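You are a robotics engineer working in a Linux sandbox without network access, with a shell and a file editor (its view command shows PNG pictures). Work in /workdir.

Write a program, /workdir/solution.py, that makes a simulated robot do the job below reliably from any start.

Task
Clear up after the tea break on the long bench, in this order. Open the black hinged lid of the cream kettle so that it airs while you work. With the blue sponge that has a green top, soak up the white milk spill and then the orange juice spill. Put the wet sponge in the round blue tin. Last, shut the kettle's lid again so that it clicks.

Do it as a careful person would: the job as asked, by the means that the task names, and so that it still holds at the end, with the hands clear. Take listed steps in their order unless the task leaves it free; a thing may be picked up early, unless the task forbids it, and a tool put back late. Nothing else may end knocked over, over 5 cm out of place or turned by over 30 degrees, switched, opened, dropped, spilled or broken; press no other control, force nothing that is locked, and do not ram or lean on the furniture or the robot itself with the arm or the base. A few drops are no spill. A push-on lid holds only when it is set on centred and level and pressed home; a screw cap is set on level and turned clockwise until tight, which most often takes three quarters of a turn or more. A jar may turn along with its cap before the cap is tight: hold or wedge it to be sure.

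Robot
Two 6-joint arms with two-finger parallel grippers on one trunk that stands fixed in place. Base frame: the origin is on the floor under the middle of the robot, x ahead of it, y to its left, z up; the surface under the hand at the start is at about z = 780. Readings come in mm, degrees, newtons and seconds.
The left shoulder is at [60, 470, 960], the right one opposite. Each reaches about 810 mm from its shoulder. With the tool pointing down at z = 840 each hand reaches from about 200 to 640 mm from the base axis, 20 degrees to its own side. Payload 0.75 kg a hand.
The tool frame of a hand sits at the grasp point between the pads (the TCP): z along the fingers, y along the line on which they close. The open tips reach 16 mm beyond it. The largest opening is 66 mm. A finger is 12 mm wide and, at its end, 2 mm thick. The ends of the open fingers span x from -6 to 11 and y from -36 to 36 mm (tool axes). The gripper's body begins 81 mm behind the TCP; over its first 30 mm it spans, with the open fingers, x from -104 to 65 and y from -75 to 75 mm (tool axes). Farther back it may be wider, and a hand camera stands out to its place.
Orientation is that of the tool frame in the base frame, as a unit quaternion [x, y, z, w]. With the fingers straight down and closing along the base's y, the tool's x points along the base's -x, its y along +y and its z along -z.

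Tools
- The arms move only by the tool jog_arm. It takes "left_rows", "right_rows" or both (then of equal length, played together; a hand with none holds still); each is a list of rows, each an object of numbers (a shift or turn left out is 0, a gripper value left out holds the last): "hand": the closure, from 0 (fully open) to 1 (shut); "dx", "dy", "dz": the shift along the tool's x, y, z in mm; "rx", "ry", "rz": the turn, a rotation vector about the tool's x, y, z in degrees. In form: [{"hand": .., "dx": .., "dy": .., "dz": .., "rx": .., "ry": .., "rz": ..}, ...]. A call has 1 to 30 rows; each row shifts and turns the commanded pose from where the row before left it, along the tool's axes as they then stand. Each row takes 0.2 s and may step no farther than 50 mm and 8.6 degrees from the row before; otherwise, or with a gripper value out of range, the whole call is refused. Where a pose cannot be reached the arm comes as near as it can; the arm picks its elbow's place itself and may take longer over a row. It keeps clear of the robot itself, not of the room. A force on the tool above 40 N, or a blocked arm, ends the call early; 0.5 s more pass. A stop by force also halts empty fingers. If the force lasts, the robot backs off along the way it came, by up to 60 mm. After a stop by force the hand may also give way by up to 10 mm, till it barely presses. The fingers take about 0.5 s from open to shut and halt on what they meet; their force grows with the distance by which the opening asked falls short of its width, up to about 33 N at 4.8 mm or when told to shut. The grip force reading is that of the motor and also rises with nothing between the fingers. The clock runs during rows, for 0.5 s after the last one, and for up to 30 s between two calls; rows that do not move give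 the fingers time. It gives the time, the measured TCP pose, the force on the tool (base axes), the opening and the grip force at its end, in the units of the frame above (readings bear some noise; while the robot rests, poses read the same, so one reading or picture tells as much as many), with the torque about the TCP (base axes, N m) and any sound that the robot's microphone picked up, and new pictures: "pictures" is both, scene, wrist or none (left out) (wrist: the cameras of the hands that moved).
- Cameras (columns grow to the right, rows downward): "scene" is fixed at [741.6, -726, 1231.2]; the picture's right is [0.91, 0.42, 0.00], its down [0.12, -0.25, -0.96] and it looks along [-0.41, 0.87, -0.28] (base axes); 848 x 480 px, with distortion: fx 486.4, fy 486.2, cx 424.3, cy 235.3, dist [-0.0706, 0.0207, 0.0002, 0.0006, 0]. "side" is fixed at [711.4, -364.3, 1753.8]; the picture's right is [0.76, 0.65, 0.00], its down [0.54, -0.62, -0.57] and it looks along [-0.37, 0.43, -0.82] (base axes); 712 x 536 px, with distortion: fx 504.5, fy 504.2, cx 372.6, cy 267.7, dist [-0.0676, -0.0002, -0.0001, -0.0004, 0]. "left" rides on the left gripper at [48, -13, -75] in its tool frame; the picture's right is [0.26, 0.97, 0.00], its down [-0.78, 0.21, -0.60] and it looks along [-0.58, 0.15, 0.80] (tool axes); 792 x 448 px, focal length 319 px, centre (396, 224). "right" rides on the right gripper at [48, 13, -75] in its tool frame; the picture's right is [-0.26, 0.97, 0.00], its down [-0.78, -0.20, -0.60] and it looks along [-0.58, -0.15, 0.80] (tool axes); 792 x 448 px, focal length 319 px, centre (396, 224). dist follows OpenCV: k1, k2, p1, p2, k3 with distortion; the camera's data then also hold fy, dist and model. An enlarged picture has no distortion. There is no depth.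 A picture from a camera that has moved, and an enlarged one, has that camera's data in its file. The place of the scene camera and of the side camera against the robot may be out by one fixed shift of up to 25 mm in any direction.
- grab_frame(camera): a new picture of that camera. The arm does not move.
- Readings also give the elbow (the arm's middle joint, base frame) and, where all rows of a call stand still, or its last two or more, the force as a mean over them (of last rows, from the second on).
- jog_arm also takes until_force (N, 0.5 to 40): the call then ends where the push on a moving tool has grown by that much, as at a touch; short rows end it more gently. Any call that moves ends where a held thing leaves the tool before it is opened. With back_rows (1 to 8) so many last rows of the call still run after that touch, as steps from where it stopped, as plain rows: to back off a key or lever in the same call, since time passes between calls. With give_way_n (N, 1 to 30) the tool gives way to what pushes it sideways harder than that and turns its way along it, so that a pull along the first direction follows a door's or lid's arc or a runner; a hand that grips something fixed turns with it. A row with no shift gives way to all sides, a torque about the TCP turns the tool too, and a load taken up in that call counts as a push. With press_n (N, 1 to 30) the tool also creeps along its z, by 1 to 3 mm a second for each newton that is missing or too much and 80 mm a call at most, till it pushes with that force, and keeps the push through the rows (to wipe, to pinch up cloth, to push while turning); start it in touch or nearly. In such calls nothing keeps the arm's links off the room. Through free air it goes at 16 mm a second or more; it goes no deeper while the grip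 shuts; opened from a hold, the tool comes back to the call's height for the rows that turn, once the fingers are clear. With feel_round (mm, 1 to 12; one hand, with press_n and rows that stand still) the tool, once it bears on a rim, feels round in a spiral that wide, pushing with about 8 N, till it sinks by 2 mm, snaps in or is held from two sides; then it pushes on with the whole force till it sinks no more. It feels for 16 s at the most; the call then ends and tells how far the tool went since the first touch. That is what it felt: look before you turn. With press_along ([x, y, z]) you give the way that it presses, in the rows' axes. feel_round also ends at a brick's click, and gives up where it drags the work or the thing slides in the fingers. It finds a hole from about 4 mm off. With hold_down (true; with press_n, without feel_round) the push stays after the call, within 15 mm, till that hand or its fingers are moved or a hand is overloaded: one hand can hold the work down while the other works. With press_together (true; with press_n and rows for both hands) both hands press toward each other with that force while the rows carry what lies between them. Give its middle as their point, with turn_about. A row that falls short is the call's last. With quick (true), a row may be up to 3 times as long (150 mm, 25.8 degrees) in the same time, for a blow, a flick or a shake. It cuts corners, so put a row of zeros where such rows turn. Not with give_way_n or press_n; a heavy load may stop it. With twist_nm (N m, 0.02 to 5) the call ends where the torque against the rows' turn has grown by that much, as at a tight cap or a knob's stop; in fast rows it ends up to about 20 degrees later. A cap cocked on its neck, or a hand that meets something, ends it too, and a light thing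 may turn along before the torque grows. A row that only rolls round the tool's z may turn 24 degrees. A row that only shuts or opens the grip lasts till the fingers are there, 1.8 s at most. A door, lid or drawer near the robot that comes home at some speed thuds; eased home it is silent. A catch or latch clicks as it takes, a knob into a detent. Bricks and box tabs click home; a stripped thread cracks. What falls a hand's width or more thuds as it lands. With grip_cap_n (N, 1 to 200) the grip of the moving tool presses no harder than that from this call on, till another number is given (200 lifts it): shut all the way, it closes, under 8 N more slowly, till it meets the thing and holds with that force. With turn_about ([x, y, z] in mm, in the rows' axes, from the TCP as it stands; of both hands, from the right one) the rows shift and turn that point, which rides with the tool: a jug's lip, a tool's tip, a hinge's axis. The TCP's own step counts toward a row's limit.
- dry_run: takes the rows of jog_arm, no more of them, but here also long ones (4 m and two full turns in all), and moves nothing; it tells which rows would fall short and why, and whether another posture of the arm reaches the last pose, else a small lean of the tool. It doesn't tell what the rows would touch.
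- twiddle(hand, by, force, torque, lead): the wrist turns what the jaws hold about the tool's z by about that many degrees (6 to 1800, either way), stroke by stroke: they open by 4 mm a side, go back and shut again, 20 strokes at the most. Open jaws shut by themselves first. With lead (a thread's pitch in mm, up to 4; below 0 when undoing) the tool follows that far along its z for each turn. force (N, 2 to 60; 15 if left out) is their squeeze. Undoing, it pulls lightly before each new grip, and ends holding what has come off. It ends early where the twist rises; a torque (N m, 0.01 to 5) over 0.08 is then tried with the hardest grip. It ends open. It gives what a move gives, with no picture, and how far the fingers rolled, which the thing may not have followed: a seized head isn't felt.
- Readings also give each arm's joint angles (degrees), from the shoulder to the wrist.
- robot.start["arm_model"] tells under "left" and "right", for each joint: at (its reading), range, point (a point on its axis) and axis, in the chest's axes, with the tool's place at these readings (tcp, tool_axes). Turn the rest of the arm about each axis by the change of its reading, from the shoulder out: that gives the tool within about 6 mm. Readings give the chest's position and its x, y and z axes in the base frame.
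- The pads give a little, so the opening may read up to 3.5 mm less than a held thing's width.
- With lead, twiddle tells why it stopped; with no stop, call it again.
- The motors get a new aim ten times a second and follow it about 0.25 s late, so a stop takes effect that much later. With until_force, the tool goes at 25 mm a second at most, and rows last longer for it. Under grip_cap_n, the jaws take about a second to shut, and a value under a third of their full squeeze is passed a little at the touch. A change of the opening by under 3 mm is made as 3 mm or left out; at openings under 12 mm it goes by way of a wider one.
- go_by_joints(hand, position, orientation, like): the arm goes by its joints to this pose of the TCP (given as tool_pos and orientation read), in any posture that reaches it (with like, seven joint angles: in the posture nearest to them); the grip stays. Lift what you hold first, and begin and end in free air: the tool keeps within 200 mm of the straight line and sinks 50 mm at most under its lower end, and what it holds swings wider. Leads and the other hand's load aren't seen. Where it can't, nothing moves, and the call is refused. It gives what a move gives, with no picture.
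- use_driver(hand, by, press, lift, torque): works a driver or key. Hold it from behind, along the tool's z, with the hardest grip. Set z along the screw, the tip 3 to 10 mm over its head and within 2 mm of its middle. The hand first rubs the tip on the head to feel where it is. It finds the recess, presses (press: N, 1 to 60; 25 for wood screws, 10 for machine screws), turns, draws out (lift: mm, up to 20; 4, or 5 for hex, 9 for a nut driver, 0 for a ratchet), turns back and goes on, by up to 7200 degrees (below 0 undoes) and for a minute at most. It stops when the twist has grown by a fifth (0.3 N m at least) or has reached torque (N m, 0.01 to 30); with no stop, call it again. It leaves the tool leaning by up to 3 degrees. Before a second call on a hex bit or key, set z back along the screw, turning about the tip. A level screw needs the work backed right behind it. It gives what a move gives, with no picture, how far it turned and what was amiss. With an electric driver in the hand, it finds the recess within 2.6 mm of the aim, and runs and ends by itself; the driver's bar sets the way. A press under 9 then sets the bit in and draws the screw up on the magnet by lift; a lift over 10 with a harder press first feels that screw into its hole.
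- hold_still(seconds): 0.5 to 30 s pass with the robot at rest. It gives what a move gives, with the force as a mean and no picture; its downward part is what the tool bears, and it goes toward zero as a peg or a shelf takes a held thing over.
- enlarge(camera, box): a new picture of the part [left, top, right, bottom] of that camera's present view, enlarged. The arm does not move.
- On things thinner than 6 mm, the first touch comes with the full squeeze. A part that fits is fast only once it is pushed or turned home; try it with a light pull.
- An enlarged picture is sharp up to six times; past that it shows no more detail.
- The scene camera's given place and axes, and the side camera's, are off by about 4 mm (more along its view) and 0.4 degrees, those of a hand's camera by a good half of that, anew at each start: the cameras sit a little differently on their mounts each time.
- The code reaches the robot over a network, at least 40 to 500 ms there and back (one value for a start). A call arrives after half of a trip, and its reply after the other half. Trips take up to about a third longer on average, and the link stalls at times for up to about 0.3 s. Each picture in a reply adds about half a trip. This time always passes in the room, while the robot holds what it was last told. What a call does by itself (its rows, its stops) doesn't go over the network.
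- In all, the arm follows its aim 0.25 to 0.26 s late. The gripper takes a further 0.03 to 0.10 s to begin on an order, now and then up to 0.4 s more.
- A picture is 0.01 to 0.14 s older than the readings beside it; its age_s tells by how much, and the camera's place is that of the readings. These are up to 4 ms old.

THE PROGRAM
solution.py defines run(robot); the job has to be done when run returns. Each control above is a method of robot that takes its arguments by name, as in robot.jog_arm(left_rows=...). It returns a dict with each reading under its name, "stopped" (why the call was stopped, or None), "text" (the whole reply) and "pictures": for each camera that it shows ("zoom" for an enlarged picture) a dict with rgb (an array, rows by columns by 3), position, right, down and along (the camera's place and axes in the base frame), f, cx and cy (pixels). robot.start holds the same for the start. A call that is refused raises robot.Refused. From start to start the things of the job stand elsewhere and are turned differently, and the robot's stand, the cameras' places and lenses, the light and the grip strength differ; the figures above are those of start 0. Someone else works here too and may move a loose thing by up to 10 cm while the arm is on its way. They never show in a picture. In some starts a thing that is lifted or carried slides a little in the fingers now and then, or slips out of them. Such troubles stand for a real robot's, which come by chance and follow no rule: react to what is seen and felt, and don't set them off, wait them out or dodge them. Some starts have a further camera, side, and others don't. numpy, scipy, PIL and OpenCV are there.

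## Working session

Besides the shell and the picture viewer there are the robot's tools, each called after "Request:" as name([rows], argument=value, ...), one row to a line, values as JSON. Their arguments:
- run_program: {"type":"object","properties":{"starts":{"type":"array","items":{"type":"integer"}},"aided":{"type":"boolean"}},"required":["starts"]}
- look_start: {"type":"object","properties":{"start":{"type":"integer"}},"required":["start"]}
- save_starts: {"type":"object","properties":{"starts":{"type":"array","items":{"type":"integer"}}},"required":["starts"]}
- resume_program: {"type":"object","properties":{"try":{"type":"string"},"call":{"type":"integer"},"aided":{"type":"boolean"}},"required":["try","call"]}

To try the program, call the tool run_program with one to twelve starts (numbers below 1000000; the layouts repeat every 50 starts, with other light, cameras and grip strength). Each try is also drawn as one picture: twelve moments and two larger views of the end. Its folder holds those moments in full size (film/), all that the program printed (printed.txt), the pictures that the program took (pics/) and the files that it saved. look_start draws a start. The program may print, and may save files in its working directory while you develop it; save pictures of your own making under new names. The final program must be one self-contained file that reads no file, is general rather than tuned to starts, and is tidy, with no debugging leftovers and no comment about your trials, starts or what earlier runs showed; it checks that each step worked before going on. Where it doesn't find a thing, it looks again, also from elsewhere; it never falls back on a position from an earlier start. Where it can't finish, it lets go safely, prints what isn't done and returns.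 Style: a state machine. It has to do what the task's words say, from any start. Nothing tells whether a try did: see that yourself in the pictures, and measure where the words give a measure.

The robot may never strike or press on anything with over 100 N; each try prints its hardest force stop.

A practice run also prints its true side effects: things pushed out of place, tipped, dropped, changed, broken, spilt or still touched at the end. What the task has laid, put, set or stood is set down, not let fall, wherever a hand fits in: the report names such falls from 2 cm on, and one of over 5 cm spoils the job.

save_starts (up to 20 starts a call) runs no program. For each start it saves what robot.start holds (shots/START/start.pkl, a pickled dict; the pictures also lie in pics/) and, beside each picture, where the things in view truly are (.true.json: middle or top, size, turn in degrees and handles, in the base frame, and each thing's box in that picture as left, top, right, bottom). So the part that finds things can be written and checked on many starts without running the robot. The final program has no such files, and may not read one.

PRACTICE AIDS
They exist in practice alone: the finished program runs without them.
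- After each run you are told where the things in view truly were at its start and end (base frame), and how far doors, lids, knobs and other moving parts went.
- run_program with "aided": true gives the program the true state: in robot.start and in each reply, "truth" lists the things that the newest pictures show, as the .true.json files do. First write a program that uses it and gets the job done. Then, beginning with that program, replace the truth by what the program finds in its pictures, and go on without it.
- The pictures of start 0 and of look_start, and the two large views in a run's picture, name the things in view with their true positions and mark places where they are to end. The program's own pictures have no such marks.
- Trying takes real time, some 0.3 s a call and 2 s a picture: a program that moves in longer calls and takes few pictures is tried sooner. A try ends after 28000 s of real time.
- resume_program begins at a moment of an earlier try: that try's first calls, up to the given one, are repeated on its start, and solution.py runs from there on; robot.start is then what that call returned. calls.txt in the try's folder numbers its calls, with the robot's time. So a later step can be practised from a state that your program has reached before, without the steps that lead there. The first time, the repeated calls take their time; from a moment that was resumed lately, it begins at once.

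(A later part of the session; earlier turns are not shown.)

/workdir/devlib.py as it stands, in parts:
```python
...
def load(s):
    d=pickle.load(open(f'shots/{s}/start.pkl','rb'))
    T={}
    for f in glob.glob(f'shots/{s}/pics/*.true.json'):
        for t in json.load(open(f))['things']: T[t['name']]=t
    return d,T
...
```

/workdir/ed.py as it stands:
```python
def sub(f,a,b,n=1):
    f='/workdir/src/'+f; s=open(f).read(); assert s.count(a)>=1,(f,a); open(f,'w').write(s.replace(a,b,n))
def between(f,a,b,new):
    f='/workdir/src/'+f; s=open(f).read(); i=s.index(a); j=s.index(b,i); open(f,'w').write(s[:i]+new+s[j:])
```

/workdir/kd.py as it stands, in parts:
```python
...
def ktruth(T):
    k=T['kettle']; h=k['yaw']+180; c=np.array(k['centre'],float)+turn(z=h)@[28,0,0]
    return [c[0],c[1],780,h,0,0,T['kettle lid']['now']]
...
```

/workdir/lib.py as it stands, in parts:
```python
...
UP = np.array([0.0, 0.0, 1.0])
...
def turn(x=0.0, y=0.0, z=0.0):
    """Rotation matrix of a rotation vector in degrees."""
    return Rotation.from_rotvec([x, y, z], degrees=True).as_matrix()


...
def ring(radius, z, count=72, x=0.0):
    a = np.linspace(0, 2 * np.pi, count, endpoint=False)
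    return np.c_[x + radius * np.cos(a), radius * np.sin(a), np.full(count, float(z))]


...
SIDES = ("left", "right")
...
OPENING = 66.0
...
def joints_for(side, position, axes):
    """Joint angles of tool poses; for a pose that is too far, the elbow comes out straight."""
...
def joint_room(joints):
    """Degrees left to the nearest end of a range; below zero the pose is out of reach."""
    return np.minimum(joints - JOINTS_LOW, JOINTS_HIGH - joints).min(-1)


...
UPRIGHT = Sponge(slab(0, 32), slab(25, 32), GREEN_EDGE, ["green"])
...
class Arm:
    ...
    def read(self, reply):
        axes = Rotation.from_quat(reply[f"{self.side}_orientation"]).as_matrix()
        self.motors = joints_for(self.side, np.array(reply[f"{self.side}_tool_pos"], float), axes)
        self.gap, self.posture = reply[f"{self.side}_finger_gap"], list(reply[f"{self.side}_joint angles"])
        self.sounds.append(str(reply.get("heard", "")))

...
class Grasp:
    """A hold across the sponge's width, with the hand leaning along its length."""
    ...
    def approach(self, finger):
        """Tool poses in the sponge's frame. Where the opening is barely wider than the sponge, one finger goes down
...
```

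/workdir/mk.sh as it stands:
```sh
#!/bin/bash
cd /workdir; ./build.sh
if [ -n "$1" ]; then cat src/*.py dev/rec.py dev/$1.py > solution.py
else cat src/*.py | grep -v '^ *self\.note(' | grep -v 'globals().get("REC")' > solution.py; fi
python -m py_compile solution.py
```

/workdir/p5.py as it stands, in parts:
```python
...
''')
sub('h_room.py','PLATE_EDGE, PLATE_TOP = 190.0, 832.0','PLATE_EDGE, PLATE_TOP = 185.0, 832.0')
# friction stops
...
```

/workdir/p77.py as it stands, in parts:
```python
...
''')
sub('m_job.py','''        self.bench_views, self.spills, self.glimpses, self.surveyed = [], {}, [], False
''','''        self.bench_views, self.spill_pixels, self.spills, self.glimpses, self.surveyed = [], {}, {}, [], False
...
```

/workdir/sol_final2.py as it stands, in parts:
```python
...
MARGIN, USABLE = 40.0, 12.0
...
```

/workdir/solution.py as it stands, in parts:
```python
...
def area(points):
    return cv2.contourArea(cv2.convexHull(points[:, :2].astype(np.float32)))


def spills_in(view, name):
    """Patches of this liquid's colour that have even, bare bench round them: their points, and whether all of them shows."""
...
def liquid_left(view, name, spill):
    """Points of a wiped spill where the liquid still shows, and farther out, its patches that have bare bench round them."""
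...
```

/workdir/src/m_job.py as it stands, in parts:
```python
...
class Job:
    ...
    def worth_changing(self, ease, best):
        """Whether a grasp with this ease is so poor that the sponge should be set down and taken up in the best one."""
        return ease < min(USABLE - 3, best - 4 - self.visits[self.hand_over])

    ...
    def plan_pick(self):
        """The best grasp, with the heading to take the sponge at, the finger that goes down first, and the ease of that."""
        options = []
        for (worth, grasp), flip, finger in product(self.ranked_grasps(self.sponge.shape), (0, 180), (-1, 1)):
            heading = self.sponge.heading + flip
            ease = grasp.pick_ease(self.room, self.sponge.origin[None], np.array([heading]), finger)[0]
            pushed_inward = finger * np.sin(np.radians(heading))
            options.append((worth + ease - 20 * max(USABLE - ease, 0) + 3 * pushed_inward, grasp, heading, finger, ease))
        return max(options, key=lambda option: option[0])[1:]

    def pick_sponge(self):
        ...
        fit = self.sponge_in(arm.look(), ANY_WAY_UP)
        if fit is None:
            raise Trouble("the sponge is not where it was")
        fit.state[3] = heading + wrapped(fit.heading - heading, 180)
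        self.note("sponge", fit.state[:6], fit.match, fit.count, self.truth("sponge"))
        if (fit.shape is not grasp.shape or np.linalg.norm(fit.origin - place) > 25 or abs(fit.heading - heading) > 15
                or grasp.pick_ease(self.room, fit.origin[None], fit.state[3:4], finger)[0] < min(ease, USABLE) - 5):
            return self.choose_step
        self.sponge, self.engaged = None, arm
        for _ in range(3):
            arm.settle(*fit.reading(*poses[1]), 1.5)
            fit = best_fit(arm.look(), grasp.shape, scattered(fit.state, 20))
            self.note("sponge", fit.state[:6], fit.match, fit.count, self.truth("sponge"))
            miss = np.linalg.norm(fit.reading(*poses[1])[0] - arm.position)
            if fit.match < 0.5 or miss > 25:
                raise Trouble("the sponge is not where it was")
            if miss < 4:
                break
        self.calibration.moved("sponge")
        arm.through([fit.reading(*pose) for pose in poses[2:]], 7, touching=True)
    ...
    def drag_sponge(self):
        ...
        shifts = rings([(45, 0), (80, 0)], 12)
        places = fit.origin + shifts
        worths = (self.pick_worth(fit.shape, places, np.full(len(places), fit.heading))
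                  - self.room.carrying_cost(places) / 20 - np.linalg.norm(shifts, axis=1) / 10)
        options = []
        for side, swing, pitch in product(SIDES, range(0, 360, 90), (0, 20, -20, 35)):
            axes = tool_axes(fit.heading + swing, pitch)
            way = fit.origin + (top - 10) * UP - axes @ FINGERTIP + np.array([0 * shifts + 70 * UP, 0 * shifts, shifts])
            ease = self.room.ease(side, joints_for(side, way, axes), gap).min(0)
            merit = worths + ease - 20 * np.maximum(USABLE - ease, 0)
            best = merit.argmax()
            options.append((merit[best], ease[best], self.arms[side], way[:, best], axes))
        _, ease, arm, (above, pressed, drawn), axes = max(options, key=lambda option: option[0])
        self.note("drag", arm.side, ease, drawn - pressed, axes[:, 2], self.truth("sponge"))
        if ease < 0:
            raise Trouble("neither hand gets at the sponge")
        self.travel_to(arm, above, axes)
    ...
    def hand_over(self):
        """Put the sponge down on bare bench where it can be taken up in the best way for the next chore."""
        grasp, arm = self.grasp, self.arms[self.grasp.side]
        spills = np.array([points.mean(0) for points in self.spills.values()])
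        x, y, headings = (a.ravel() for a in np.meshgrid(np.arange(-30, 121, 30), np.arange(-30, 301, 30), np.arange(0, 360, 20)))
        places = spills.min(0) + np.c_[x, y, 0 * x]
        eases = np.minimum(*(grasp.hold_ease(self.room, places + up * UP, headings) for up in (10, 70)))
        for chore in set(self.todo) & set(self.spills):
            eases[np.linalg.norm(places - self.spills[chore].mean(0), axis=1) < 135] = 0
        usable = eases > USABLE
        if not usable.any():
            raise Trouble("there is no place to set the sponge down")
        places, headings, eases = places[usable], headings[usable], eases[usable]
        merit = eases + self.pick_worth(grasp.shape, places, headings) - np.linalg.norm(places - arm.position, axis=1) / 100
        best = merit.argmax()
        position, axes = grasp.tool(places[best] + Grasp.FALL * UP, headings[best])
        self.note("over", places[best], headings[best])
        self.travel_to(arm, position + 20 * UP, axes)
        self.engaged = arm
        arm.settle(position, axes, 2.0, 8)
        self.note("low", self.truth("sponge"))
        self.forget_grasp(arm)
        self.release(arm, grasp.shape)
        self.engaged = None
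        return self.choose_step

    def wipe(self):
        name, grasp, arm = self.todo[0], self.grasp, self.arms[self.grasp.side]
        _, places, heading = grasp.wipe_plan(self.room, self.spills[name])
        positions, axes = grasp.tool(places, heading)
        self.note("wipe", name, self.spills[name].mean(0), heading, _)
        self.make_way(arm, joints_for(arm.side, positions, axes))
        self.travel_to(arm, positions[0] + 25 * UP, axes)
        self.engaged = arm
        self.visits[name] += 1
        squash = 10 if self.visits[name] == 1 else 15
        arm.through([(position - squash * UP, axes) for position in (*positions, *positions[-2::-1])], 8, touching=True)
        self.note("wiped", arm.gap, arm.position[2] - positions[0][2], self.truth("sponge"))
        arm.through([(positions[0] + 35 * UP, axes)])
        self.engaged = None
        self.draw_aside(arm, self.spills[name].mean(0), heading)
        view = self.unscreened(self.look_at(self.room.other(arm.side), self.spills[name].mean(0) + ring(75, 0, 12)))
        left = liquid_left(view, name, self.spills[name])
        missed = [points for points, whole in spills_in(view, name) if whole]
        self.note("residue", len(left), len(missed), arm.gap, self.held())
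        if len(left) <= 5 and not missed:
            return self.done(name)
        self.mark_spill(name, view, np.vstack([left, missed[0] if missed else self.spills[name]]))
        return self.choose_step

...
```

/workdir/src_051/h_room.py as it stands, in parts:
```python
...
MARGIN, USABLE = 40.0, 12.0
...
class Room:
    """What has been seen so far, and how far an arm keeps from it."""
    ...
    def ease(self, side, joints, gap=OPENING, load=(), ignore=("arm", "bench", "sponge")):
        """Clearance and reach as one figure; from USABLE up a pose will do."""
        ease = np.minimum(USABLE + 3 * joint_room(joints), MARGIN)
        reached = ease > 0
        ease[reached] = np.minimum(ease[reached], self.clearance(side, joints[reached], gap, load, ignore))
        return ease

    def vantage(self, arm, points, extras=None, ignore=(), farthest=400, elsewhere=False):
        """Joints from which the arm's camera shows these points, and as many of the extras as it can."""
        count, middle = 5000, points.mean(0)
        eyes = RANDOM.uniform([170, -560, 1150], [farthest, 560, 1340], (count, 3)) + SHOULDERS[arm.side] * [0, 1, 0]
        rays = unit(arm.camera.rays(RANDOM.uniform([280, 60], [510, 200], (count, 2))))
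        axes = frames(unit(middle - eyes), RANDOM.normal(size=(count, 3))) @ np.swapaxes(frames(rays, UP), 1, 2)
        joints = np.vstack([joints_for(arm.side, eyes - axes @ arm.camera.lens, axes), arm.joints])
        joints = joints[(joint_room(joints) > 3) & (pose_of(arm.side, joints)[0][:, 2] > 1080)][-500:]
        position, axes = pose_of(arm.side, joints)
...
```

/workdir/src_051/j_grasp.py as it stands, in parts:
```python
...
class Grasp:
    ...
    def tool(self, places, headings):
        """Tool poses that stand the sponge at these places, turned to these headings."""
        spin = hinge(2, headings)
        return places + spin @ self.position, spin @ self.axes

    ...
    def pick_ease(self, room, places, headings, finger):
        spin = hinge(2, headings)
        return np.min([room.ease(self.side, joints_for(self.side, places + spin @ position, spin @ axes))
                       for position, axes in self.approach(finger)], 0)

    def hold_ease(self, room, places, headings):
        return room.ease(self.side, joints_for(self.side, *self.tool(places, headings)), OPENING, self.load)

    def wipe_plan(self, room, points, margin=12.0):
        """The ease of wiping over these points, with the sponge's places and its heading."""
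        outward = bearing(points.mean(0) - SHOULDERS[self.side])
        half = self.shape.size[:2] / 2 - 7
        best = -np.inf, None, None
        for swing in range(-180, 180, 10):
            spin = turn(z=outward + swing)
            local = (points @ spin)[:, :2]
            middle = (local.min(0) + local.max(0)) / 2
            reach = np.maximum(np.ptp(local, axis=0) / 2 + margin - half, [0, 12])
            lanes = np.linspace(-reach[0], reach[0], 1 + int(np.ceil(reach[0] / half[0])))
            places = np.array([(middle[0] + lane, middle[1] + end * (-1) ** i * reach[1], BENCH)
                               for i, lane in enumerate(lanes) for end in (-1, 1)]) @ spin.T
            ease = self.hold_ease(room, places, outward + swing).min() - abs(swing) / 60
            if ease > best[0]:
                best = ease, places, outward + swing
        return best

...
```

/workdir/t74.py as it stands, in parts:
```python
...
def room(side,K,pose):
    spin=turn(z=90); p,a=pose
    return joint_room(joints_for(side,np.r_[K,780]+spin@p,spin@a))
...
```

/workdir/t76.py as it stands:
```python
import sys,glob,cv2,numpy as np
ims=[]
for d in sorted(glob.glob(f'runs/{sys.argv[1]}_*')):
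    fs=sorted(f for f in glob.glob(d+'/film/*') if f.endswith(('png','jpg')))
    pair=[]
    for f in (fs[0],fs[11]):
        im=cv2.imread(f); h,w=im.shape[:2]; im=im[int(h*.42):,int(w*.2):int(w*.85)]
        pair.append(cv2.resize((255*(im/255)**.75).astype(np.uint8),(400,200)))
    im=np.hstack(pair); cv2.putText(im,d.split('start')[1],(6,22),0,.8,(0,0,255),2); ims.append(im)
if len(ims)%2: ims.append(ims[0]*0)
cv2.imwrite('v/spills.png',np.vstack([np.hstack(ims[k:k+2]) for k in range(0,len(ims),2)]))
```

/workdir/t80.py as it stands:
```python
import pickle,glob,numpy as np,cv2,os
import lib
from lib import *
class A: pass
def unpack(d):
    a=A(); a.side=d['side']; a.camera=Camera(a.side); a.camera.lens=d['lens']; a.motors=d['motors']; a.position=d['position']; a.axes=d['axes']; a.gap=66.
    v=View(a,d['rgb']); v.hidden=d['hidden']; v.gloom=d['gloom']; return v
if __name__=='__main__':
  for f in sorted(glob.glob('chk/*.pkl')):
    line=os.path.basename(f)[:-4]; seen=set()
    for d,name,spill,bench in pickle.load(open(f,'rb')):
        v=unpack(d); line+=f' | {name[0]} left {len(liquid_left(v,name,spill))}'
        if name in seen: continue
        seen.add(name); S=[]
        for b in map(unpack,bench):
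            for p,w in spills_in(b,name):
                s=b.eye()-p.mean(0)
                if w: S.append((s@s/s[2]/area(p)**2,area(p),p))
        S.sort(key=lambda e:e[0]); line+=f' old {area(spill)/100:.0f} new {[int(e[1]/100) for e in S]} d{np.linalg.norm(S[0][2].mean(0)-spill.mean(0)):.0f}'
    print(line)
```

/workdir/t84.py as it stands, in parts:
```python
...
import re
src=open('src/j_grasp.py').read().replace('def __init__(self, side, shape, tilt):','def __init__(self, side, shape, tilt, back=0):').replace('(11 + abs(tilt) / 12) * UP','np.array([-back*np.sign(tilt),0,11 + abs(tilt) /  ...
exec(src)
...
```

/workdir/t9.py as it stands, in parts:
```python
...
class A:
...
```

```bash
cd /workdir; grep -E " low [0-9]" runs/053_*/notes.txt | sed 's/runs.053_start//; s/.notes.txt//' | cut -c1-130; cat > p80.py <<'E'
from ed import sub
sub('m_job.py','best - 4 - self.visits[self.hand_over])','best - 1.5 - self.visits[self.hand_over])')
E
PYTHONPATH=. python p80.py; ./mk.sh d2; cp solution.py sol_054.py
```

```text
100005:[84] 230s low 11.19 [569.8 -59.1 780 ] miss [-0.7 -0.6 -2.2] aim [-3 0.6 48.6]  
46:[77] 222s low 14.64 [603.8 -28.6 780 ] miss [-0.9 0.8 -3.7] aim [1.3 -1.5 43.1]  
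482036:[80] 211s low 19.12 [531.7 -78.2 780 ] miss [-1.8 0.2 -0 ] aim [0.4 -2.4 42.8]  
519306:[98] 316s low 21.80 [562 -266.4 780 ] miss [0.4 -0.1 -0.9] aim [3.1 -14.5 39.3]  
666624:[103] 286s low 17.88 [619.3 -142.9 780 ] miss [1.3 -0 0.1] aim [-1.6 29.2 43.9]  
734202:[102] 302s low 22.98 [607.1 -108 780 ] miss [-0.7 -1.3 -2 ] aim [4.2 -3.4 36.9]  
```

Request:
run_program(starts=[92,142,2042,2028,2021,2046,2020,2016])

```text
start 92: the program ran to its end; ended at 409 s after 136 calls; force stops 0; side effects: sponge was let fall 3 cm into its place; picture: runs/054_start92/film.png
truly, at the start (base frame, mm): kettle lid middle [381.0, -253.0, 979.0], turned to -0.0 degrees (shut 0.0, open 82.0); sponge middle [376.0, 291.0, 796.0]; biscuit tin middle [647.0, -64.0, 822.0], turned 52.0 degrees; kettle middle [380.0, -281.0, 878.0], turned -90.0 degrees; kettle switch middle [283.0, -305.0, 802.0], turned to -0.0 degrees (shut 0.0, open 14.0); yellow pot middle [400.0, -440.0, 830.0], turned -180.0 degrees
truly, at the end (base frame, mm): kettle lid middle [381.0, -257.0, 979.0], turned to -0.0 degrees (shut 0.0, open 82.0); sponge middle [615.0, -57.0, 800.0]; biscuit tin middle [645.0, -62.0, 822.0], turned 50.0 degrees; yellow pot middle [400.0, -440.0, 830.0], turned -180.0 degrees; kettle middle [382.0, -285.0, 878.0], turned -87.0 degrees; kettle switch middle [287.0, -315.0, 802.0], turned to 0.0 degrees (shut 0.0, open 14.0); old television middle [672.0, 640.0, 1272.0], turned -90.0 degrees
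truly, parts that move: kettle lid turns from 0 (shut) to 82 (open) degrees: -0 at the start, -0 to 82 on the way, -0 at the end; kettle switch turns from 0 (shut) to 14 (open) degrees: -0 at the start, -0 to -0 on the way, 0 at the end
All done.

start 142: the program ran to its end; ended at 421 s after 145 calls; force stops 0; side effects: sponge was let fall 4 cm into its place; picture: runs/054_start142/film.png
truly, at the start (base frame, mm): kettle lid middle [380.0, -254.0, 979.0], turned to -0.0 degrees (shut 0.0, open 82.0); sponge middle [376.0, 291.0, 796.0]; biscuit tin middle [647.0, -64.0, 822.0], turned 51.0 degrees; kettle middle [380.0, -282.0, 878.0], turned -90.0 degrees; kettle switch middle [283.0, -306.0, 802.0], turned to -0.0 degrees (shut 0.0, open 14.0); old television middle [673.0, 640.0, 1272.0], turned -90.0 degrees; yellow pot middle [400.0, -440.0, 830.0], turned 180.0 degrees
truly, at the end (base frame, mm): kettle lid middle [382.0, -254.0, 979.0], turned to -0.0 degrees (shut 0.0, open 82.0); sponge middle [630.0, -40.0, 800.0]; biscuit tin middle [644.0, -59.0, 822.0], turned 50.0 degrees; yellow pot middle [400.0, -440.0, 830.0], turned 180.0 degrees; kettle middle [382.0, -282.0, 878.0], turned -89.0 degrees; old television middle [673.0, 640.0, 1272.0], turned -90.0 degrees; kettle switch middle [286.0, -308.0, 802.0], turned to 0.0 degrees (shut 0.0, open 14.0)
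truly, parts that move: kettle lid turns from 0 (shut) to 82 (open) degrees: -0 at the start, -0 to 82 on the way, -0 at the end; kettle switch turns from 0 (shut) to 14 (open) degrees: -0 at the start, -0 to -0 on the way, 0 at the end
pick_sponge: the left arm does not reach that far
All done.

start 2042: the program ran to its end; ended at 398 s after 142 calls; force stops 0; side effects: sponge was let fall 4 cm into its place; picture: runs/054_start2042/film.png
truly, at the start (base frame, mm): kettle lid middle [381.0, -253.0, 979.0], turned to -0.0 degrees (shut 0.0, open 82.0); sponge middle [376.0, 291.0, 796.0]; biscuit tin middle [647.0, -64.0, 822.0], turned 52.0 degrees; kettle middle [380.0, -281.0, 878.0], turned -90.0 degrees; kettle switch middle [283.0, -305.0, 802.0], turned to -0.0 degrees (shut 0.0, open 14.0); old television middle [672.0, 640.0, 1272.0], turned -90.0 degrees; yellow pot middle [400.0, -440.0, 830.0], turned -180.0 degrees
truly, at the end (base frame, mm): kettle lid middle [382.0, -254.0, 979.0], turned to -0.0 degrees (shut 0.0, open 82.0); sponge middle [630.0, -41.0, 800.0]; biscuit tin middle [647.0, -63.0, 822.0], turned 51.0 degrees; yellow pot middle [400.0, -440.0, 830.0], turned -180.0 degrees; kettle middle [382.0, -282.0, 878.0], turned -89.0 degrees; kettle switch middle [286.0, -308.0, 802.0], turned to 0.0 degrees (shut 0.0, open 14.0); old television middle [672.0, 640.0, 1272.0], turned -90.0 degrees
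truly, parts that move: kettle lid turns from 0 (shut) to 82 (open) degrees: -0 at the start, -0 to 82 on the way, -0 at the end; kettle switch turns from 0 (shut) to 14 (open) degrees: -0 at the start, -0 to -0 on the way, 0 at the end
pick_sponge: the left arm does not reach that far
All done.

start 2028: the program ran to its end; ended at 408 s after 150 calls; force stops 0; side effects: sponge was let fall 3 cm into its place; picture: runs/054_start2028/film.png
truly, at the start (base frame, mm): kettle lid middle [430.0, -254.0, 979.0], turned to -0.0 degrees (shut 0.0, open 82.0); sponge middle [337.0, 177.0, 796.0]; biscuit tin middle [681.0, -94.0, 822.0], turned -150.0 degrees; kettle middle [430.0, -282.0, 878.0], turned -90.0 degrees; kettle switch middle [333.0, -306.0, 802.0], turned to -0.0 degrees (shut 0.0, open 14.0)
truly, at the end (base frame, mm): kettle lid middle [430.0, -258.0, 979.0], turned to -0.0 degrees (shut 0.0, open 82.0); sponge middle [642.0, -77.0, 800.0]; biscuit tin middle [678.0, -92.0, 822.0], turned -152.0 degrees; yellow pot middle [450.0, -440.0, 830.0], turned 180.0 degrees; kettle switch middle [337.0, -317.0, 802.0], turned to 0.0 degrees (shut 0.0, open 14.0); kettle middle [431.0, -286.0, 878.0], turned -86.0 degrees
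truly, parts that move: kettle lid turns from 0 (shut) to 82 (open) degrees: -0 at the start, -0 to 81.9 on the way, -0 at the end; kettle switch turns from 0 (shut) to 14 (open) degrees: -0 at the start, -0 to -0 on the way, 0 at the end
All done.

start 2021: the program ran to its end; ended at 311 s after 112 calls; force stops 0; side effects: none; picture: runs/054_start2021/film.png
truly, at the start (base frame, mm): kettle lid middle [380.0, -204.0, 979.0], turned to -0.0 degrees (shut 0.0, open 82.0); sponge middle [355.0, 256.0, 796.0]; biscuit tin middle [622.0, -26.0, 822.0], turned -27.0 degrees; kettle middle [380.0, -232.0, 878.0], turned -90.0 degrees; kettle switch middle [283.0, -256.0, 802.0], turned to -0.0 degrees (shut 0.0, open 14.0); yellow pot middle [400.0, -390.0, 830.0], turned 180.0 degrees
truly, at the end (base frame, mm): kettle lid middle [380.0, -205.0, 979.0], turned to -0.0 degrees (shut 0.0, open 82.0); sponge middle [606.0, -22.0, 800.0]; biscuit tin middle [618.0, -21.0, 822.0], turned -28.0 degrees; yellow pot middle [400.0, -390.0, 830.0], turned 180.0 degrees; old television middle [673.0, 690.0, 1272.0], turned -90.0 degrees; kettle middle [380.0, -233.0, 878.0], turned -89.0 degrees; kettle switch middle [284.0, -259.0, 802.0], turned to 0.0 degrees (shut 0.0, open 14.0)
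truly, parts that move: kettle lid turns from 0 (shut) to 82 (open) degrees: -0 at the start, -0 to 82 on the way, -0 at the end; kettle switch turns from 0 (shut) to 14 (open) degrees: -0 at the start, -0 to -0 on the way, 0 at the end
All done.

start 2046: the program ran to its end; ended at 321 s after 116 calls; force stops 0; side effects: sponge was let fall 3 cm into its place; picture: runs/054_start2046/film.png
truly, at the start (base frame, mm): kettle lid middle [380.0, -204.0, 979.0], turned to -0.0 degrees (shut 0.0, open 82.0); sponge middle [455.0, 298.0, 796.0]; biscuit tin middle [618.0, -27.0, 822.0], turned -110.0 degrees; kettle middle [380.0, -232.0, 878.0], turned -90.0 degrees; kettle switch middle [283.0, -256.0, 802.0], turned to -0.0 degrees (shut 0.0, open 14.0)
truly, at the end (base frame, mm): kettle lid middle [380.0, -203.0, 979.0], turned to -0.0 degrees (shut 0.0, open 82.0); sponge middle [584.0, 3.0, 800.0]; biscuit tin middle [614.0, -26.0, 822.0], turned -108.0 degrees; yellow pot middle [400.0, -390.0, 830.0], turned 180.0 degrees; kettle middle [380.0, -231.0, 878.0], turned -89.0 degrees; old television middle [673.0, 690.0, 1272.0], turned -90.0 degrees; kettle switch middle [284.0, -257.0, 802.0], turned to 0.0 degrees (shut 0.0, open 14.0)
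truly, parts that move: kettle lid turns from 0 (shut) to 82 (open) degrees: -0 at the start, -0 to 82 on the way, -0 at the end; kettle switch turns from 0 (shut) to 14 (open) degrees: -0 at the start, -0 to -0 on the way, 0 at the end
All done.

start 2020: the program ran to its end; ended at 392 s after 137 calls; force stops 0; side effects: none; picture: runs/054_start2020/film.png
truly, at the start (base frame, mm): kettle lid middle [380.0, -204.0, 979.0], turned to -0.0 degrees (shut 0.0, open 82.0); sponge middle [305.0, 221.0, 796.0]; biscuit tin middle [636.0, -104.0, 822.0], turned -98.0 degrees; kettle middle [380.0, -232.0, 878.0], turned -90.0 degrees; kettle switch middle [283.0, -256.0, 802.0], turned to -0.0 degrees (shut 0.0, open 14.0); yellow pot middle [400.0, -390.0, 830.0], turned 180.0 degrees
truly, at the end (base frame, mm): kettle lid middle [381.0, -204.0, 979.0], turned to -0.0 degrees (shut 0.0, open 82.0); sponge middle [635.0, -97.0, 800.0]; biscuit tin middle [630.0, -106.0, 822.0], turned -100.0 degrees; yellow pot middle [400.0, -390.0, 830.0], turned 180.0 degrees; kettle middle [381.0, -232.0, 878.0], turned -90.0 degrees; old television middle [673.0, 690.0, 1272.0], turned -90.0 degrees; kettle switch middle [284.0, -257.0, 802.0], turned to 0.0 degrees (shut 0.0, open 14.0)
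truly, parts that move: kettle lid turns from 0 (shut) to 82 (open) degrees: -0 at the start, -0 to 82 on the way, -0 at the end; kettle switch turns from 0 (shut) to 14 (open) degrees: -0 at the start, -0 to -0 on the way, 0 at the end
All done.

start 2016: the program ran to its end; ended at 326 s after 115 calls; force stops 0; side effects: none; picture: runs/054_start2016/film.png
truly, at the start (base frame, mm): kettle lid middle [331.0, -153.0, 979.0], turned to -0.0 degrees (shut 0.0, open 82.0); sponge middle [290.0, 189.0, 796.0]; biscuit tin middle [593.0, 17.0, 822.0], turned -35.0 degrees; kettle middle [330.0, -181.0, 878.0], turned -90.0 degrees; kettle switch middle [233.0, -205.0, 802.0], turned to -0.0 degrees (shut 0.0, open 14.0); yellow pot middle [350.0, -340.0, 830.0], turned -180.0 degrees
truly, at the end (base frame, mm): kettle lid middle [330.0, -155.0, 979.0], turned to -0.0 degrees (shut 0.0, open 82.0); sponge middle [577.0, 30.0, 800.0]; biscuit tin middle [588.0, 23.0, 822.0], turned -37.0 degrees; yellow pot middle [350.0, -340.0, 830.0], turned -180.0 degrees; old television middle [622.0, 740.0, 1272.0], turned -90.0 degrees
truly, parts that move: kettle lid turns from 0 (shut) to 82 (open) degrees: -0 at the start, -0 to 82 on the way, -0 at the end; kettle switch turns from 0 (shut) to 14 (open) degrees: -0 at the start, -0 to -0 on the way, 0 at the end
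All done.
```

```bash
cd /workdir; grep -E "residue|TROUBLE| low [0-9]" runs/054_*/notes.txt | sed 's/runs.054_start//; s/.notes.txt//' | grep -v "residue 0 0" | cut -c1-130; grep -E "pick|sponge|TROUBLE|down" runs/054_start142/notes.txt | head -24 | cut -c1-140; python t76.py 054
```

```text
142:[40] 112s TROUBLE pick_sponge the left arm does not reach that far  
142:[108] 338s low 6.89 [644.2 -60 780 ] miss [1.6 -0.8 1 ] aim [-29.2 20.4 56 ]  
2016:[75] 222s low 17.08 [583.9 17.9 780 ] miss [-1.8 2.3 -5.4] aim [-16.7 10 39.4]  
2020:[103] 319s low 12.10 [636.2 -102.4 780 ] miss [1.6 0.5 1.6] aim [1 3.2 51.4]  
2021:[74] 219s low 11.97 [609.4 -12 780 ] miss [-0.2 -0.8 3.5] aim [-5.2 3.6 53.5]  
2028:[111] 316s low 7.84 [691.4 -71.7 780 ] miss [0 0.6 1.6] aim [-36 6 55.7]  
2042:[43] 104s TROUBLE pick_sponge the left arm does not reach that far  
2042:[108] 319s low 5.73 [640.7 -63.7 780 ] miss [2.3 1.3 2.5] aim [-26.5 25.9 58.7]  
2046:[79] 245s low 10.82 [601.9 -24.5 780 ] miss [1.4 0.1 2.7] aim [-24 20.8 53.6]  
92:[101] 324s low 5.55 [643 -63.9 780 ] miss [0 -0.1 1.9] aim [-40.9 3.9 58.1]  
[34] 81s cal sponge r 0.29 [14.2 6.7] 
[35] 85s cal sponge l 0.04 [5.1 -1.6] 
[37] 94s pick left -20 137.41 1 25.12 
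[40] 112s cal sponge l 0.08 [-4.3 4.2] 
[40] 112s sponge [378.3 294.4 778.5 138.1 0.3 -0.6] 0.94 200  
[40] 112s TROUBLE pick_sponge the left arm does not reach that far  
[45] 120s cal sponge l 0.02 [-1.4 -0.3] 
[45] 120s pick left 15 -42.24 -1 27.93 
[48] 134s cal sponge l 0.04 [0.4 -1.8] 
[48] 134s sponge [378.3 291.9 781.3 -41.7 -1.8 -1.2] 0.86 167  
[51] 139s sponge [375.6 295.1 779.9 -41.6 0.3 -1 ] 0.88 197  
[52] 145s down [2.9 -0.9 3 ] 
[54] 146s down [-1.7 0.6 -0.2] 
[88] 260s pick right 30 61.78 1 40.00 
[91] 278s cal sponge r 0.85 [-8 -1.9] 
[91] 278s sponge [343.5 67.4 779.2 61.9 0.3 0.4] 0.91 126  
[91] 278s pick right 30 61.86 1 40.00 
[94] 293s cal sponge r 0.05 [0.3 -0.2] 
[94] 293s sponge [345 66.9 778.9 62.2 -0.2 0.1] 0.89 190  
[96] 298s sponge [345.9 66 780.8 62.6 -2 -3 ] 0.75 189  
[97] 303s down [-0.7 -0.9 -1.6] 
```

View /workdir/v/spills.png

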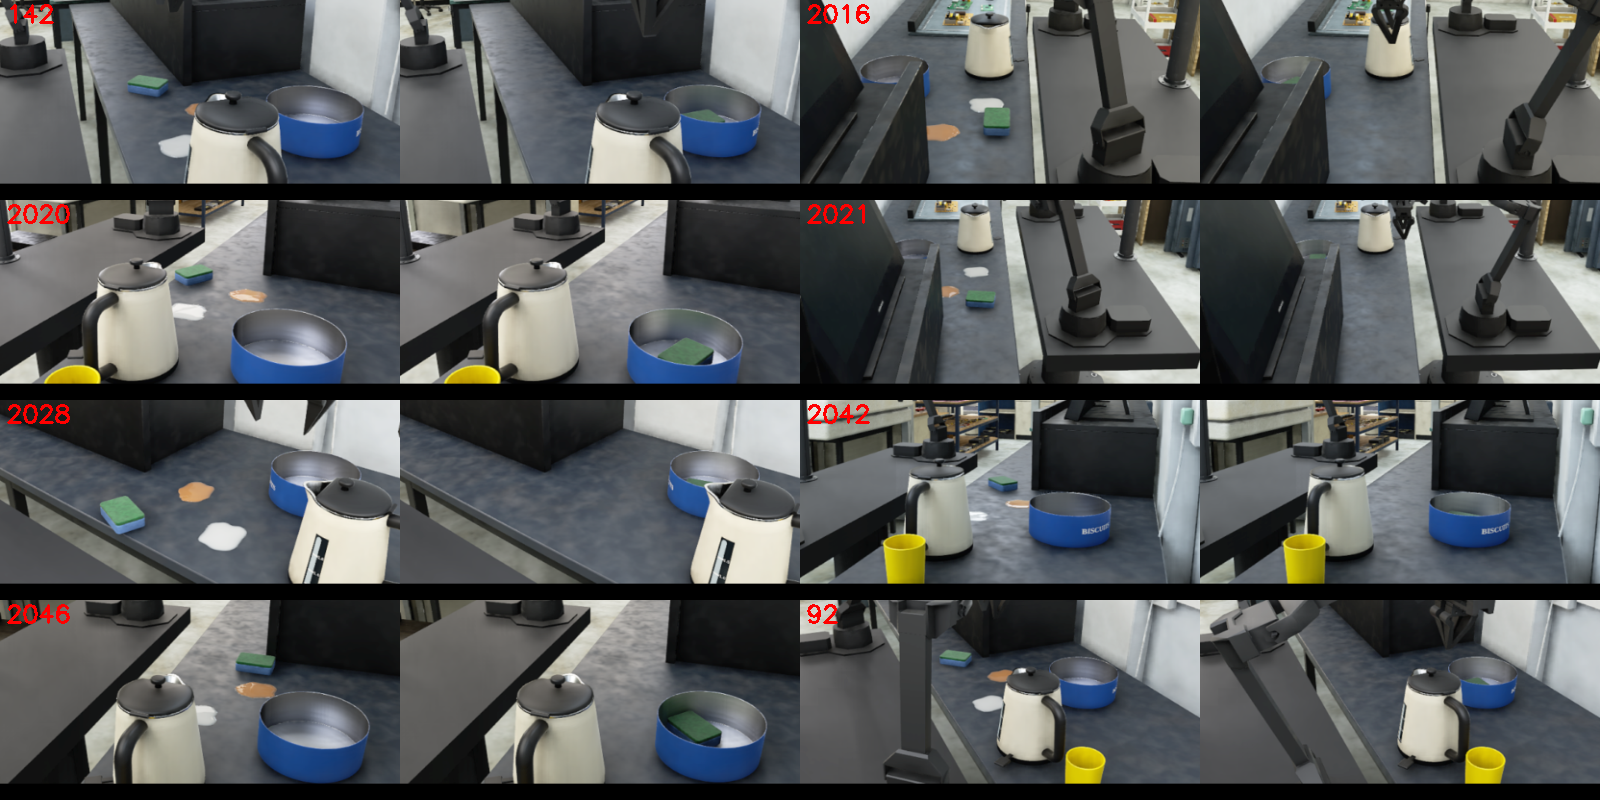

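```bash
cd /workdir; cat src/b_kin.py | sed -n 1,60p; python - <<'E'
from lib import *
np.set_printoptions(precision=1,suppress=True,linewidth=200)
g=Grasp('left',UPRIGHT,-20); place=np.array([378.3,294.4,780])
for h in (135,137.4,138.1,140):
  spin=turn(z=h); print(h)
  for p,a in g.approach(1):
    q=joints_for('left',place+spin@p,spin@a); print('  ',q,joint_room(q).round(1))
E
```

```text
# ---------------------------------------------------------------- the arms' geometry

SIDES = ("left", "right")
SHOULDERS = {"left": np.array([60.0, 470.0, 960.0]), "right": np.array([60.0, -470.0, 960.0])}
UPPER_ARM, FOREARM, HAND = np.array([60.0, 0.0, 300.0]), 300.0, 199.7
# The joint ranges in use: they keep the elbow and the wrist bent.
JOINTS_LOW = np.array([-150.0, -90.0, 27.0, -165.0, 15.0, -168.0])
JOINTS_HIGH = np.array([150.0, 65.0, 168.0, 165.0, 120.0, 168.0])
# Lifting from the shoulder, with the elbow going along: where the two work against each other, friction reads as a push.
HOIST = np.array([0.0, -1.0, -0.1, 0.0, 0.0, 0.0])
OPENING = 66.0
FINGERTIP = np.array([3.8, 0.0, 16.0])

# Balls (x, y, z, radius) that fill each link, in that link's frame.
UPPER_ARM_BALLS = np.array([(0, 0, z, 28) for z in (150, 200, 250, 290)]
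                           + [(x, side * y, z, 22) for side in (-1, 1)
                              for x, y, z in ((28, 26, 245), (25, 36, 280), (52, 37, 280), (72, 34, 294))], float)
FOREARM_BALLS = np.array([(x, side * y, z, 23) for side in (-1, 1)
                          for x, y, z in ((0, 26, -15), (-7, 28, 15), (10, 28, 22), (5, 22, 55), (0, 17, 90))]
                         + [(0, 0, z, radius)
                            for z, radius in ((125, 32), (155, 28), (185, 26), (220, 35), (260, 39), (300, 42))], float)
HAND_BALLS = np.array([(0, 0, -168, 36), (0, 0, -135, 36), (-82, 0, -118, 32), (-50, 0, -130, 24), (48, 0, -75, 27)]
                      + [(x, y, -91, 23) for x in (-11, 11) for y in (-52, -26, 0, 26, 52)], float)
FINGER_BALLS = np.array([(3.8, 2, 11, 6), (3.8, 5, -3, 9), (2, 8, -19, 14), (-1, 11, -35, 18), (9, 15, -52, 22),
                         (-10, 15, -52, 22)], float)


def hinge(axis, angles):
    """Rotation matrices about a coordinate axis, for an array of angles."""
    c, s = np.cos(np.radians(angles)), np.sin(np.radians(angles))
    i, j = (axis + 1) % 3, (axis + 2) % 3
    matrix = np.zeros(np.shape(angles) + (3, 3))
    matrix[..., axis, axis], matrix[..., i, i], matrix[..., j, j] = 1, c, c
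    matrix[..., i, j], matrix[..., j, i] = -s, s
    return matrix


def placed(points, position, axes):
    """Points of a frame, in the base frame; position and axes may be stacks."""
    return position[..., None, :] + points @ np.swapaxes(axes, -1, -2)


def links(side, joints):
    """Position and axes of the upper arm, the forearm and the tool."""
    q = np.moveaxis(joints, -1, 0)
    upper = hinge(2, q[0]) @ hinge(1, q[1])
    fore = upper @ hinge(1, q[2])
    tool = fore @ hinge(2, q[3]) @ hinge(1, q[4]) @ hinge(2, q[5])
    elbow = SHOULDERS[side] + upper @ UPPER_ARM
    return (SHOULDERS[side], upper), (elbow, fore), (elbow + FOREARM * fore[..., 2] + HAND * tool[..., 2], tool)


def pose_of(side, joints):
    return links(side, joints)[2]


def joints_for(side, position, axes):
    """Joint angles of tool poses; for a pose that is too far, the elbow comes out straight."""
135
   [ -23.2   -1.3  134.5  -15.2   28.9 -146. ] 13.9
   [-43.7   3.5 138.5  52.8  25.6 139.2] 10.6
   [-41.8   9.1 137.4  61.5  22.2 131.4] 7.2
   [-38.7   9.2 137.1  61.8  20.8 133.9] 5.8
   [ -25.3    8.9  133.5   -7.4   17.2 -152.8] 2.2
   [ -21.7   12.6  132.4  -25.6   18.2 -133.5] 3.2
137.4
   [ -24.    -1.5  134.8  -13.3   28.3 -150.7] 13.3
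   [-44.5   4.1 137.6  52.3  27.3 137. ] 12.3
   [-42.5   9.5 136.6  60.3  23.9 129.9] 8.9
   [-39.4   9.6 136.6  60.8  22.4 132.2] 7.4
   [ -25.9    8.8  133.7   -3.8   17.  -159. ] 2.0
   [ -22.3   12.3  132.8  -23.5   17.4 -138.3] 2.4
138.1
   [ -24.3   -1.6  134.9  -12.7   28.1 -152.1] 13.1
   [-44.7   4.3 137.4  52.2  27.8 136.3] 12.8
   [-42.7   9.7 136.4  59.9  24.4 129.5] 9.4
   [-39.6   9.7 136.4  60.5  22.9 131.7] 7.9
   [ -26.1    8.8  133.7   -2.8   16.9 -160.8] 1.9
   [ -22.4   12.3  132.9  -22.8   17.1 -139.8] 2.1
140
   [ -24.9   -1.7  135.1  -11.    27.7 -156. ] 12.0
   [-45.3   4.7 136.7  51.7  29.1 134.7] 14.1
   [-43.2  10.  135.8  58.9  25.6 128.4] 10.6
   [-40.2  10.  135.9  59.7  24.1 130.4] 9.1
   [ -26.6    8.7  133.8    0.1   16.8 -165.9] 1.8
   [ -22.9   12.1  133.2  -20.7   16.5 -143.9] 1.5
```

```bash
cd /workdir; cat > p81.py <<'E'
from ed import sub
sub('h_room.py','''    def vantage(self''','''    def way_ease(self, side, way, gap=OPENING, load=()):
        """The least ease along a row of poses; there is none where a joint would have to go the long way round."""
        return np.where(np.abs(np.diff(way, axis=0)).max((0, -1)) < 120, self.ease(side, way, gap, load).min(0), -MARGIN)

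    def vantage(self''')
sub('j_grasp.py','''        return np.min([room.ease(self.side, joints_for(self.side, places + spin @ position, spin @ axes))
                       for position, axes in self.approach(finger)], 0)

    def hold_ease(self, room, places, headings):
        return room.ease(self.side, joints_for(self.side, *self.tool(places, headings)), OPENING, self.load)
''','''        way = [joints_for(self.side, places + spin @ position, spin @ axes) for position, axes in self.approach(finger)]
        return room.way_ease(self.side, np.array(way))

    def carry_ease(self, room, way, headings):
        return room.way_ease(self.side, joints_for(self.side, *self.tool(way, headings)), OPENING, self.load)
''')
sub('j_grasp.py','self.hold_ease(room, places, outward + swing).min() - abs(swing) / 60','self.carry_ease(room, places, outward + swing) - abs(swing) / 60')
sub('m_job.py','ease = self.room.ease(side, joints_for(side, way, axes), gap).min(0)','ease = self.room.way_ease(side, joints_for(side, way, axes), gap)')
sub('m_job.py','eases = np.minimum(*(grasp.hold_ease(self.room, places + up * UP, headings) for up in (10, 70)))','eases = grasp.carry_ease(self.room, np.array([places + 10 * UP, places + 70 * UP]), headings)')
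E
PYTHONPATH=. python p81.py; ./build.sh; grep -n hold_ease src/*.py; python - <<'E'
exec(open('t9.py').read().split('def one')[0])
np.set_printoptions(precision=1,suppress=True,linewidth=200)
d,T=load(42); room=Room({k:A(k) for k in SIDES}); room.kettle=np.array(ktruth(T)); room.kettle[6]=82; K=room.kettle[:3]
room.tin=np.r_[T['biscuit tin']['centre'][:2],780.]; room.cabinet=K[:2]+[93,545]
g=Grasp('left',UPRIGHT,-20); place=np.array([378.3,294.4,780])
hs=np.arange(0,360,20.)
for f in (-1,1): print(g.pick_ease(room,np.tile(place,(len(hs),1)),hs,f))
P=np.tile(K+[0,300,0],(len(hs),1))
print(g.carry_ease(room,np.array([P+10*UP,P+70*UP]),hs))
print(np.minimum(*(room.ease('left',joints_for('left',*g.tool(P+u*UP,hs)),OPENING,g.load) for u in (10,70))))
print(g.wipe_plan(room,K+[0,230,0]+ring(45,0)))
E
```

```text
[-51.4 -74.4 -76.8 -72.6 -55.8 -26.3  -1.   11.4 -40.  -40.  -24.5  17.   40.   21.4   3.6 -10.7 -15.1 -23.6]
[-72.6 -74.4 -49.1 -14.4  -4.  -20.7 -40.  -40.   10.4  28.6  40.   34.9  22.2  11.4 -13.9 -39.8 -62.7 -60.8]
[ 31.2  40.   40.   40.   40.   40.    8.3  34.9  40.   40.   40.   40.   40.   25.  -35.1 -35.1 -35.1 -35.1]
[ 31.2  40.   40.   40.   40.   40.    8.3  34.9  40.   40.   40.   40.   40.   25.  -35.1 -35.1 -35.1 -35.1]
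(np.float64(36.66666666666655), array([[409.5, -44.5, 780. ],
       [346.4, -36.7, 780. ],
       [350.5,  -3.5, 780. ],
       [413.6, -11.3, 780. ]]), np.float64(82.93408791778863))
```

```bash
cd /workdir; cat > p82.py <<'E'
from ed import sub
sub('m_job.py','''            options.append((worth + ease - 20 * max(USABLE - ease, 0) + 3 * pushed_inward, grasp, heading, finger, ease))
''','''            repeats = max(self.visits[grasp.side, grasp.tilt, finger] - 1, 0)
            merit = worth + ease - 20 * max(USABLE - ease, 0) + 3 * pushed_inward - 8 * repeats
            options.append((merit, grasp, heading, finger, ease))
''')
sub('m_job.py','''        self.sponge, self.engaged = None, arm
        for _ in range(3):
''','''        self.sponge, self.engaged = None, arm
        self.visits[grasp.side, grasp.tilt, finger] += 1
        for _ in range(3):
''')
E
PYTHONPATH=. python p82.py; ./mk.sh; cp solution.py sol_final3.py; wc -l solution.py; awk 'length>130' solution.py; python -m pyflakes solution.py 2>&1 | head; grep -nE "note\(|REC|truth|open\(|pickle|imwrite" solution.py; diff sol_final2.py solution.py
```

```text
1834 solution.py
python3.13: No module named pyflakes
254c254
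<         self.orange = (red > 1.2 * green) & (red > 1.5 * blue + 10) & (green < 2.7 * blue)
---
>         self.orange = (red > 1.15 * green) & (red > 1.5 * blue + 10) & (green < 2.7 * blue)
701a702,705
> def area(points):
>     return cv2.contourArea(cv2.convexHull(points[:, :2].astype(np.float32)))
> 
> 
705,706c709,710
<     white = (red < 1.2 * blue) & (blue < 1.3 * red)
<     colours = [view.orange] if name == "juice" else [white & (view.grey > times * view.gloom) for times in (2, 3)]
---
>     white = (red < 1.25 * blue) & (blue < 1.4 * red)
>     colours = [view.orange] if name == "juice" else [white & (view.grey > times * view.gloom) for times in (1.6, 2, 3)]
714,716c718,719
<             outward = unit(hull - [*middle, BENCH])
<             whole = view.shows(view.pixels(hull + 5 * outward)).all()
<             around = view.pixels(hull + 14 * outward)
---
>             whole = view.shows(view.pixels(points + 5 * unit(points - [*middle, BENCH]))).all()
>             around = view.pixels(hull + 14 * unit(hull - [*middle, BENCH]))
726,728c729,731
<     """Points in and round a wiped spill where the liquid still shows."""
<     x, y = np.meshgrid(*[np.arange(-120, 121, 2.0)] * 2)
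<     cells = np.stack([x, y, 0 * x], -1).reshape(-1, 3) + spill.mean(0)
---
>     """Points of a wiped spill where the liquid still shows, and farther out, its patches that have bare bench round them."""
>     x, y = np.meshgrid(*[np.arange(-150, 151, 2.0)] * 2)
>     cells = np.stack([x, y, 0 * x], -1) + spill.mean(0)
730c733
<     outside = -np.array([cv2.pointPolygonTest(hull, cell, True) for cell in cells[:, :2].tolist()])
---
>     outside = -np.reshape([cv2.pointPolygonTest(hull, cell, True) for cell in cells[..., :2].reshape(-1, 2).tolist()], x.shape)
732c735
<     shown, grey = view.shows(uv), view.at(view.grey, uv)
---
>     shown, tone = view.shows(uv), view.at(view.tone, uv)
735,736c738,741
<     wet = view.at(view.orange, uv) if name == "juice" else grey > 1.55 * np.median(grey[shown & (outside < 45)])
<     return cells[shown & wet & (outside < 22)]
---
>     tone = tone - np.median(tone[shown & (outside < 45)], 0)
>     wet = tone[..., 0] - tone[..., 2] > 0.25 if name == "juice" else tone.min(-1) > 0.36
>     _, patches = cv2.connectedComponents((wet | ~shown | (outside > 60)).astype(np.uint8))
>     return cells[shown & wet & ((outside < 22) | (patches != patches[0, 0]))]
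834a840,843
>     def way_ease(self, side, way, gap=OPENING, load=()):
>         """The least ease along a row of poses; there is none where a joint would have to go the long way round."""
>         return np.where(np.abs(np.diff(way, axis=0)).max((0, -1)) < 120, self.ease(side, way, gap, load).min(0), -MARGIN)
> 
1103,1104c1112,1113
<         return np.min([room.ease(self.side, joints_for(self.side, places + spin @ position, spin @ axes))
<                        for position, axes in self.approach(finger)], 0)
---
>         way = [joints_for(self.side, places + spin @ position, spin @ axes) for position, axes in self.approach(finger)]
>         return room.way_ease(self.side, np.array(way))
1106,1107c1115,1116
<     def hold_ease(self, room, places, headings):
<         return room.ease(self.side, joints_for(self.side, *self.tool(places, headings)), OPENING, self.load)
---
>     def carry_ease(self, room, way, headings):
>         return room.way_ease(self.side, joints_for(self.side, *self.tool(way, headings)), OPENING, self.load)
1122c1131
<             ease = self.hold_ease(room, places, outward + swing).min() - abs(swing) / 60
---
>             ease = self.carry_ease(room, places, outward + swing) - abs(swing) / 60
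1188c1197
<         self.bench_views, self.spills, self.glimpses, self.surveyed = [], {}, [], False
---
>         self.bench_views, self.spill_pixels, self.spills, self.glimpses, self.surveyed = [], {}, {}, [], False
1304a1314,1316
>         for spill, (view, pixels) in self.spill_pixels.items():
>             view.refresh()
>             self.spills[spill] = view.on_level(pixels, BENCH)
1517c1529
<                     sightings.append((sight @ sight / sight[2], name, points))
---
>                     sightings.append((sight @ sight / sight[2] / area(points) ** 2, name, seen, points))
1520,1521c1532,1537
<         # Of several sightings, the nearest and steepest one counts.
<         self.spills.update((name, points) for _, name, points in sorted(sightings, key=lambda entry: -entry[0]))
---
>         # Of several sightings, the fullest, nearest and steepest one counts.
>         for _, name, seen, points in sorted(sightings, key=lambda entry: -entry[0]):
>             self.mark_spill(name, seen, points)
> 
>     def mark_spill(self, name, view, points):
>         self.spills[name], self.spill_pixels[name] = points, (view, view.pixels(points))
1601c1617
<         return ease < min(USABLE - 3, best - 4 - self.visits[self.hand_over])
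---
>         return ease < min(USABLE - 3, best - 1.5 - self.visits[self.hand_over])
1648c1664,1666
<             options.append((worth + ease - 20 * max(USABLE - ease, 0) + 3 * pushed_inward, grasp, heading, finger, ease))
---
>             repeats = max(self.visits[grasp.side, grasp.tilt, finger] - 1, 0)
>             merit = worth + ease - 20 * max(USABLE - ease, 0) + 3 * pushed_inward - 8 * repeats
>             options.append((merit, grasp, heading, finger, ease))
1667a1686
>         self.visits[grasp.side, grasp.tilt, finger] += 1
1711c1730
<             ease = self.room.ease(side, joints_for(side, way, axes), gap).min(0)
---
>             ease = self.room.way_ease(side, joints_for(side, way, axes), gap)
1737c1756
<         eases = np.minimum(*(grasp.hold_ease(self.room, places + up * UP, headings) for up in (10, 70)))
---
>         eases = grasp.carry_ease(self.room, np.array([places + 10 * UP, places + 70 * UP]), headings)
1773c1792
<         self.spills[name] = np.vstack([left, missed[0] if missed else self.spills[name]])
---
>         self.mark_spill(name, view, np.vstack([left, missed[0] if missed else self.spills[name]]))
```

```bash
cd /workdir; cat > p83.py <<'E'
from ed import sub
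sub('m_job.py','''        if len(left) <= 5 and not missed:
''','''        if len(left) <= (5 if self.visits[name] < 3 else 30) and not missed:
''')
E
PYTHONPATH=. python p83.py; ./mk.sh; cp solution.py sol_final3.py; cat > t85.py <<'E'
from t80 import *
n=0; M=[]
for f in sorted(glob.glob('chk/*.pkl')):
    for d,name,spill,bench in pickle.load(open(f,'rb')):
        v=unpack(d); n+=1
        for p,w in spills_in(v,name):
            if w: print('missed?',f,name,p.mean(0).round(),area(p))
        M.append(len(liquid_left(v,name,spill)))
print(n,sorted(M)[::-1][:14])
E
python t85.py
```

```text
69 [185, 108, 37, 32, 17, 16, 12, 10, 10, 4, 0, 0, 0, 0]
```

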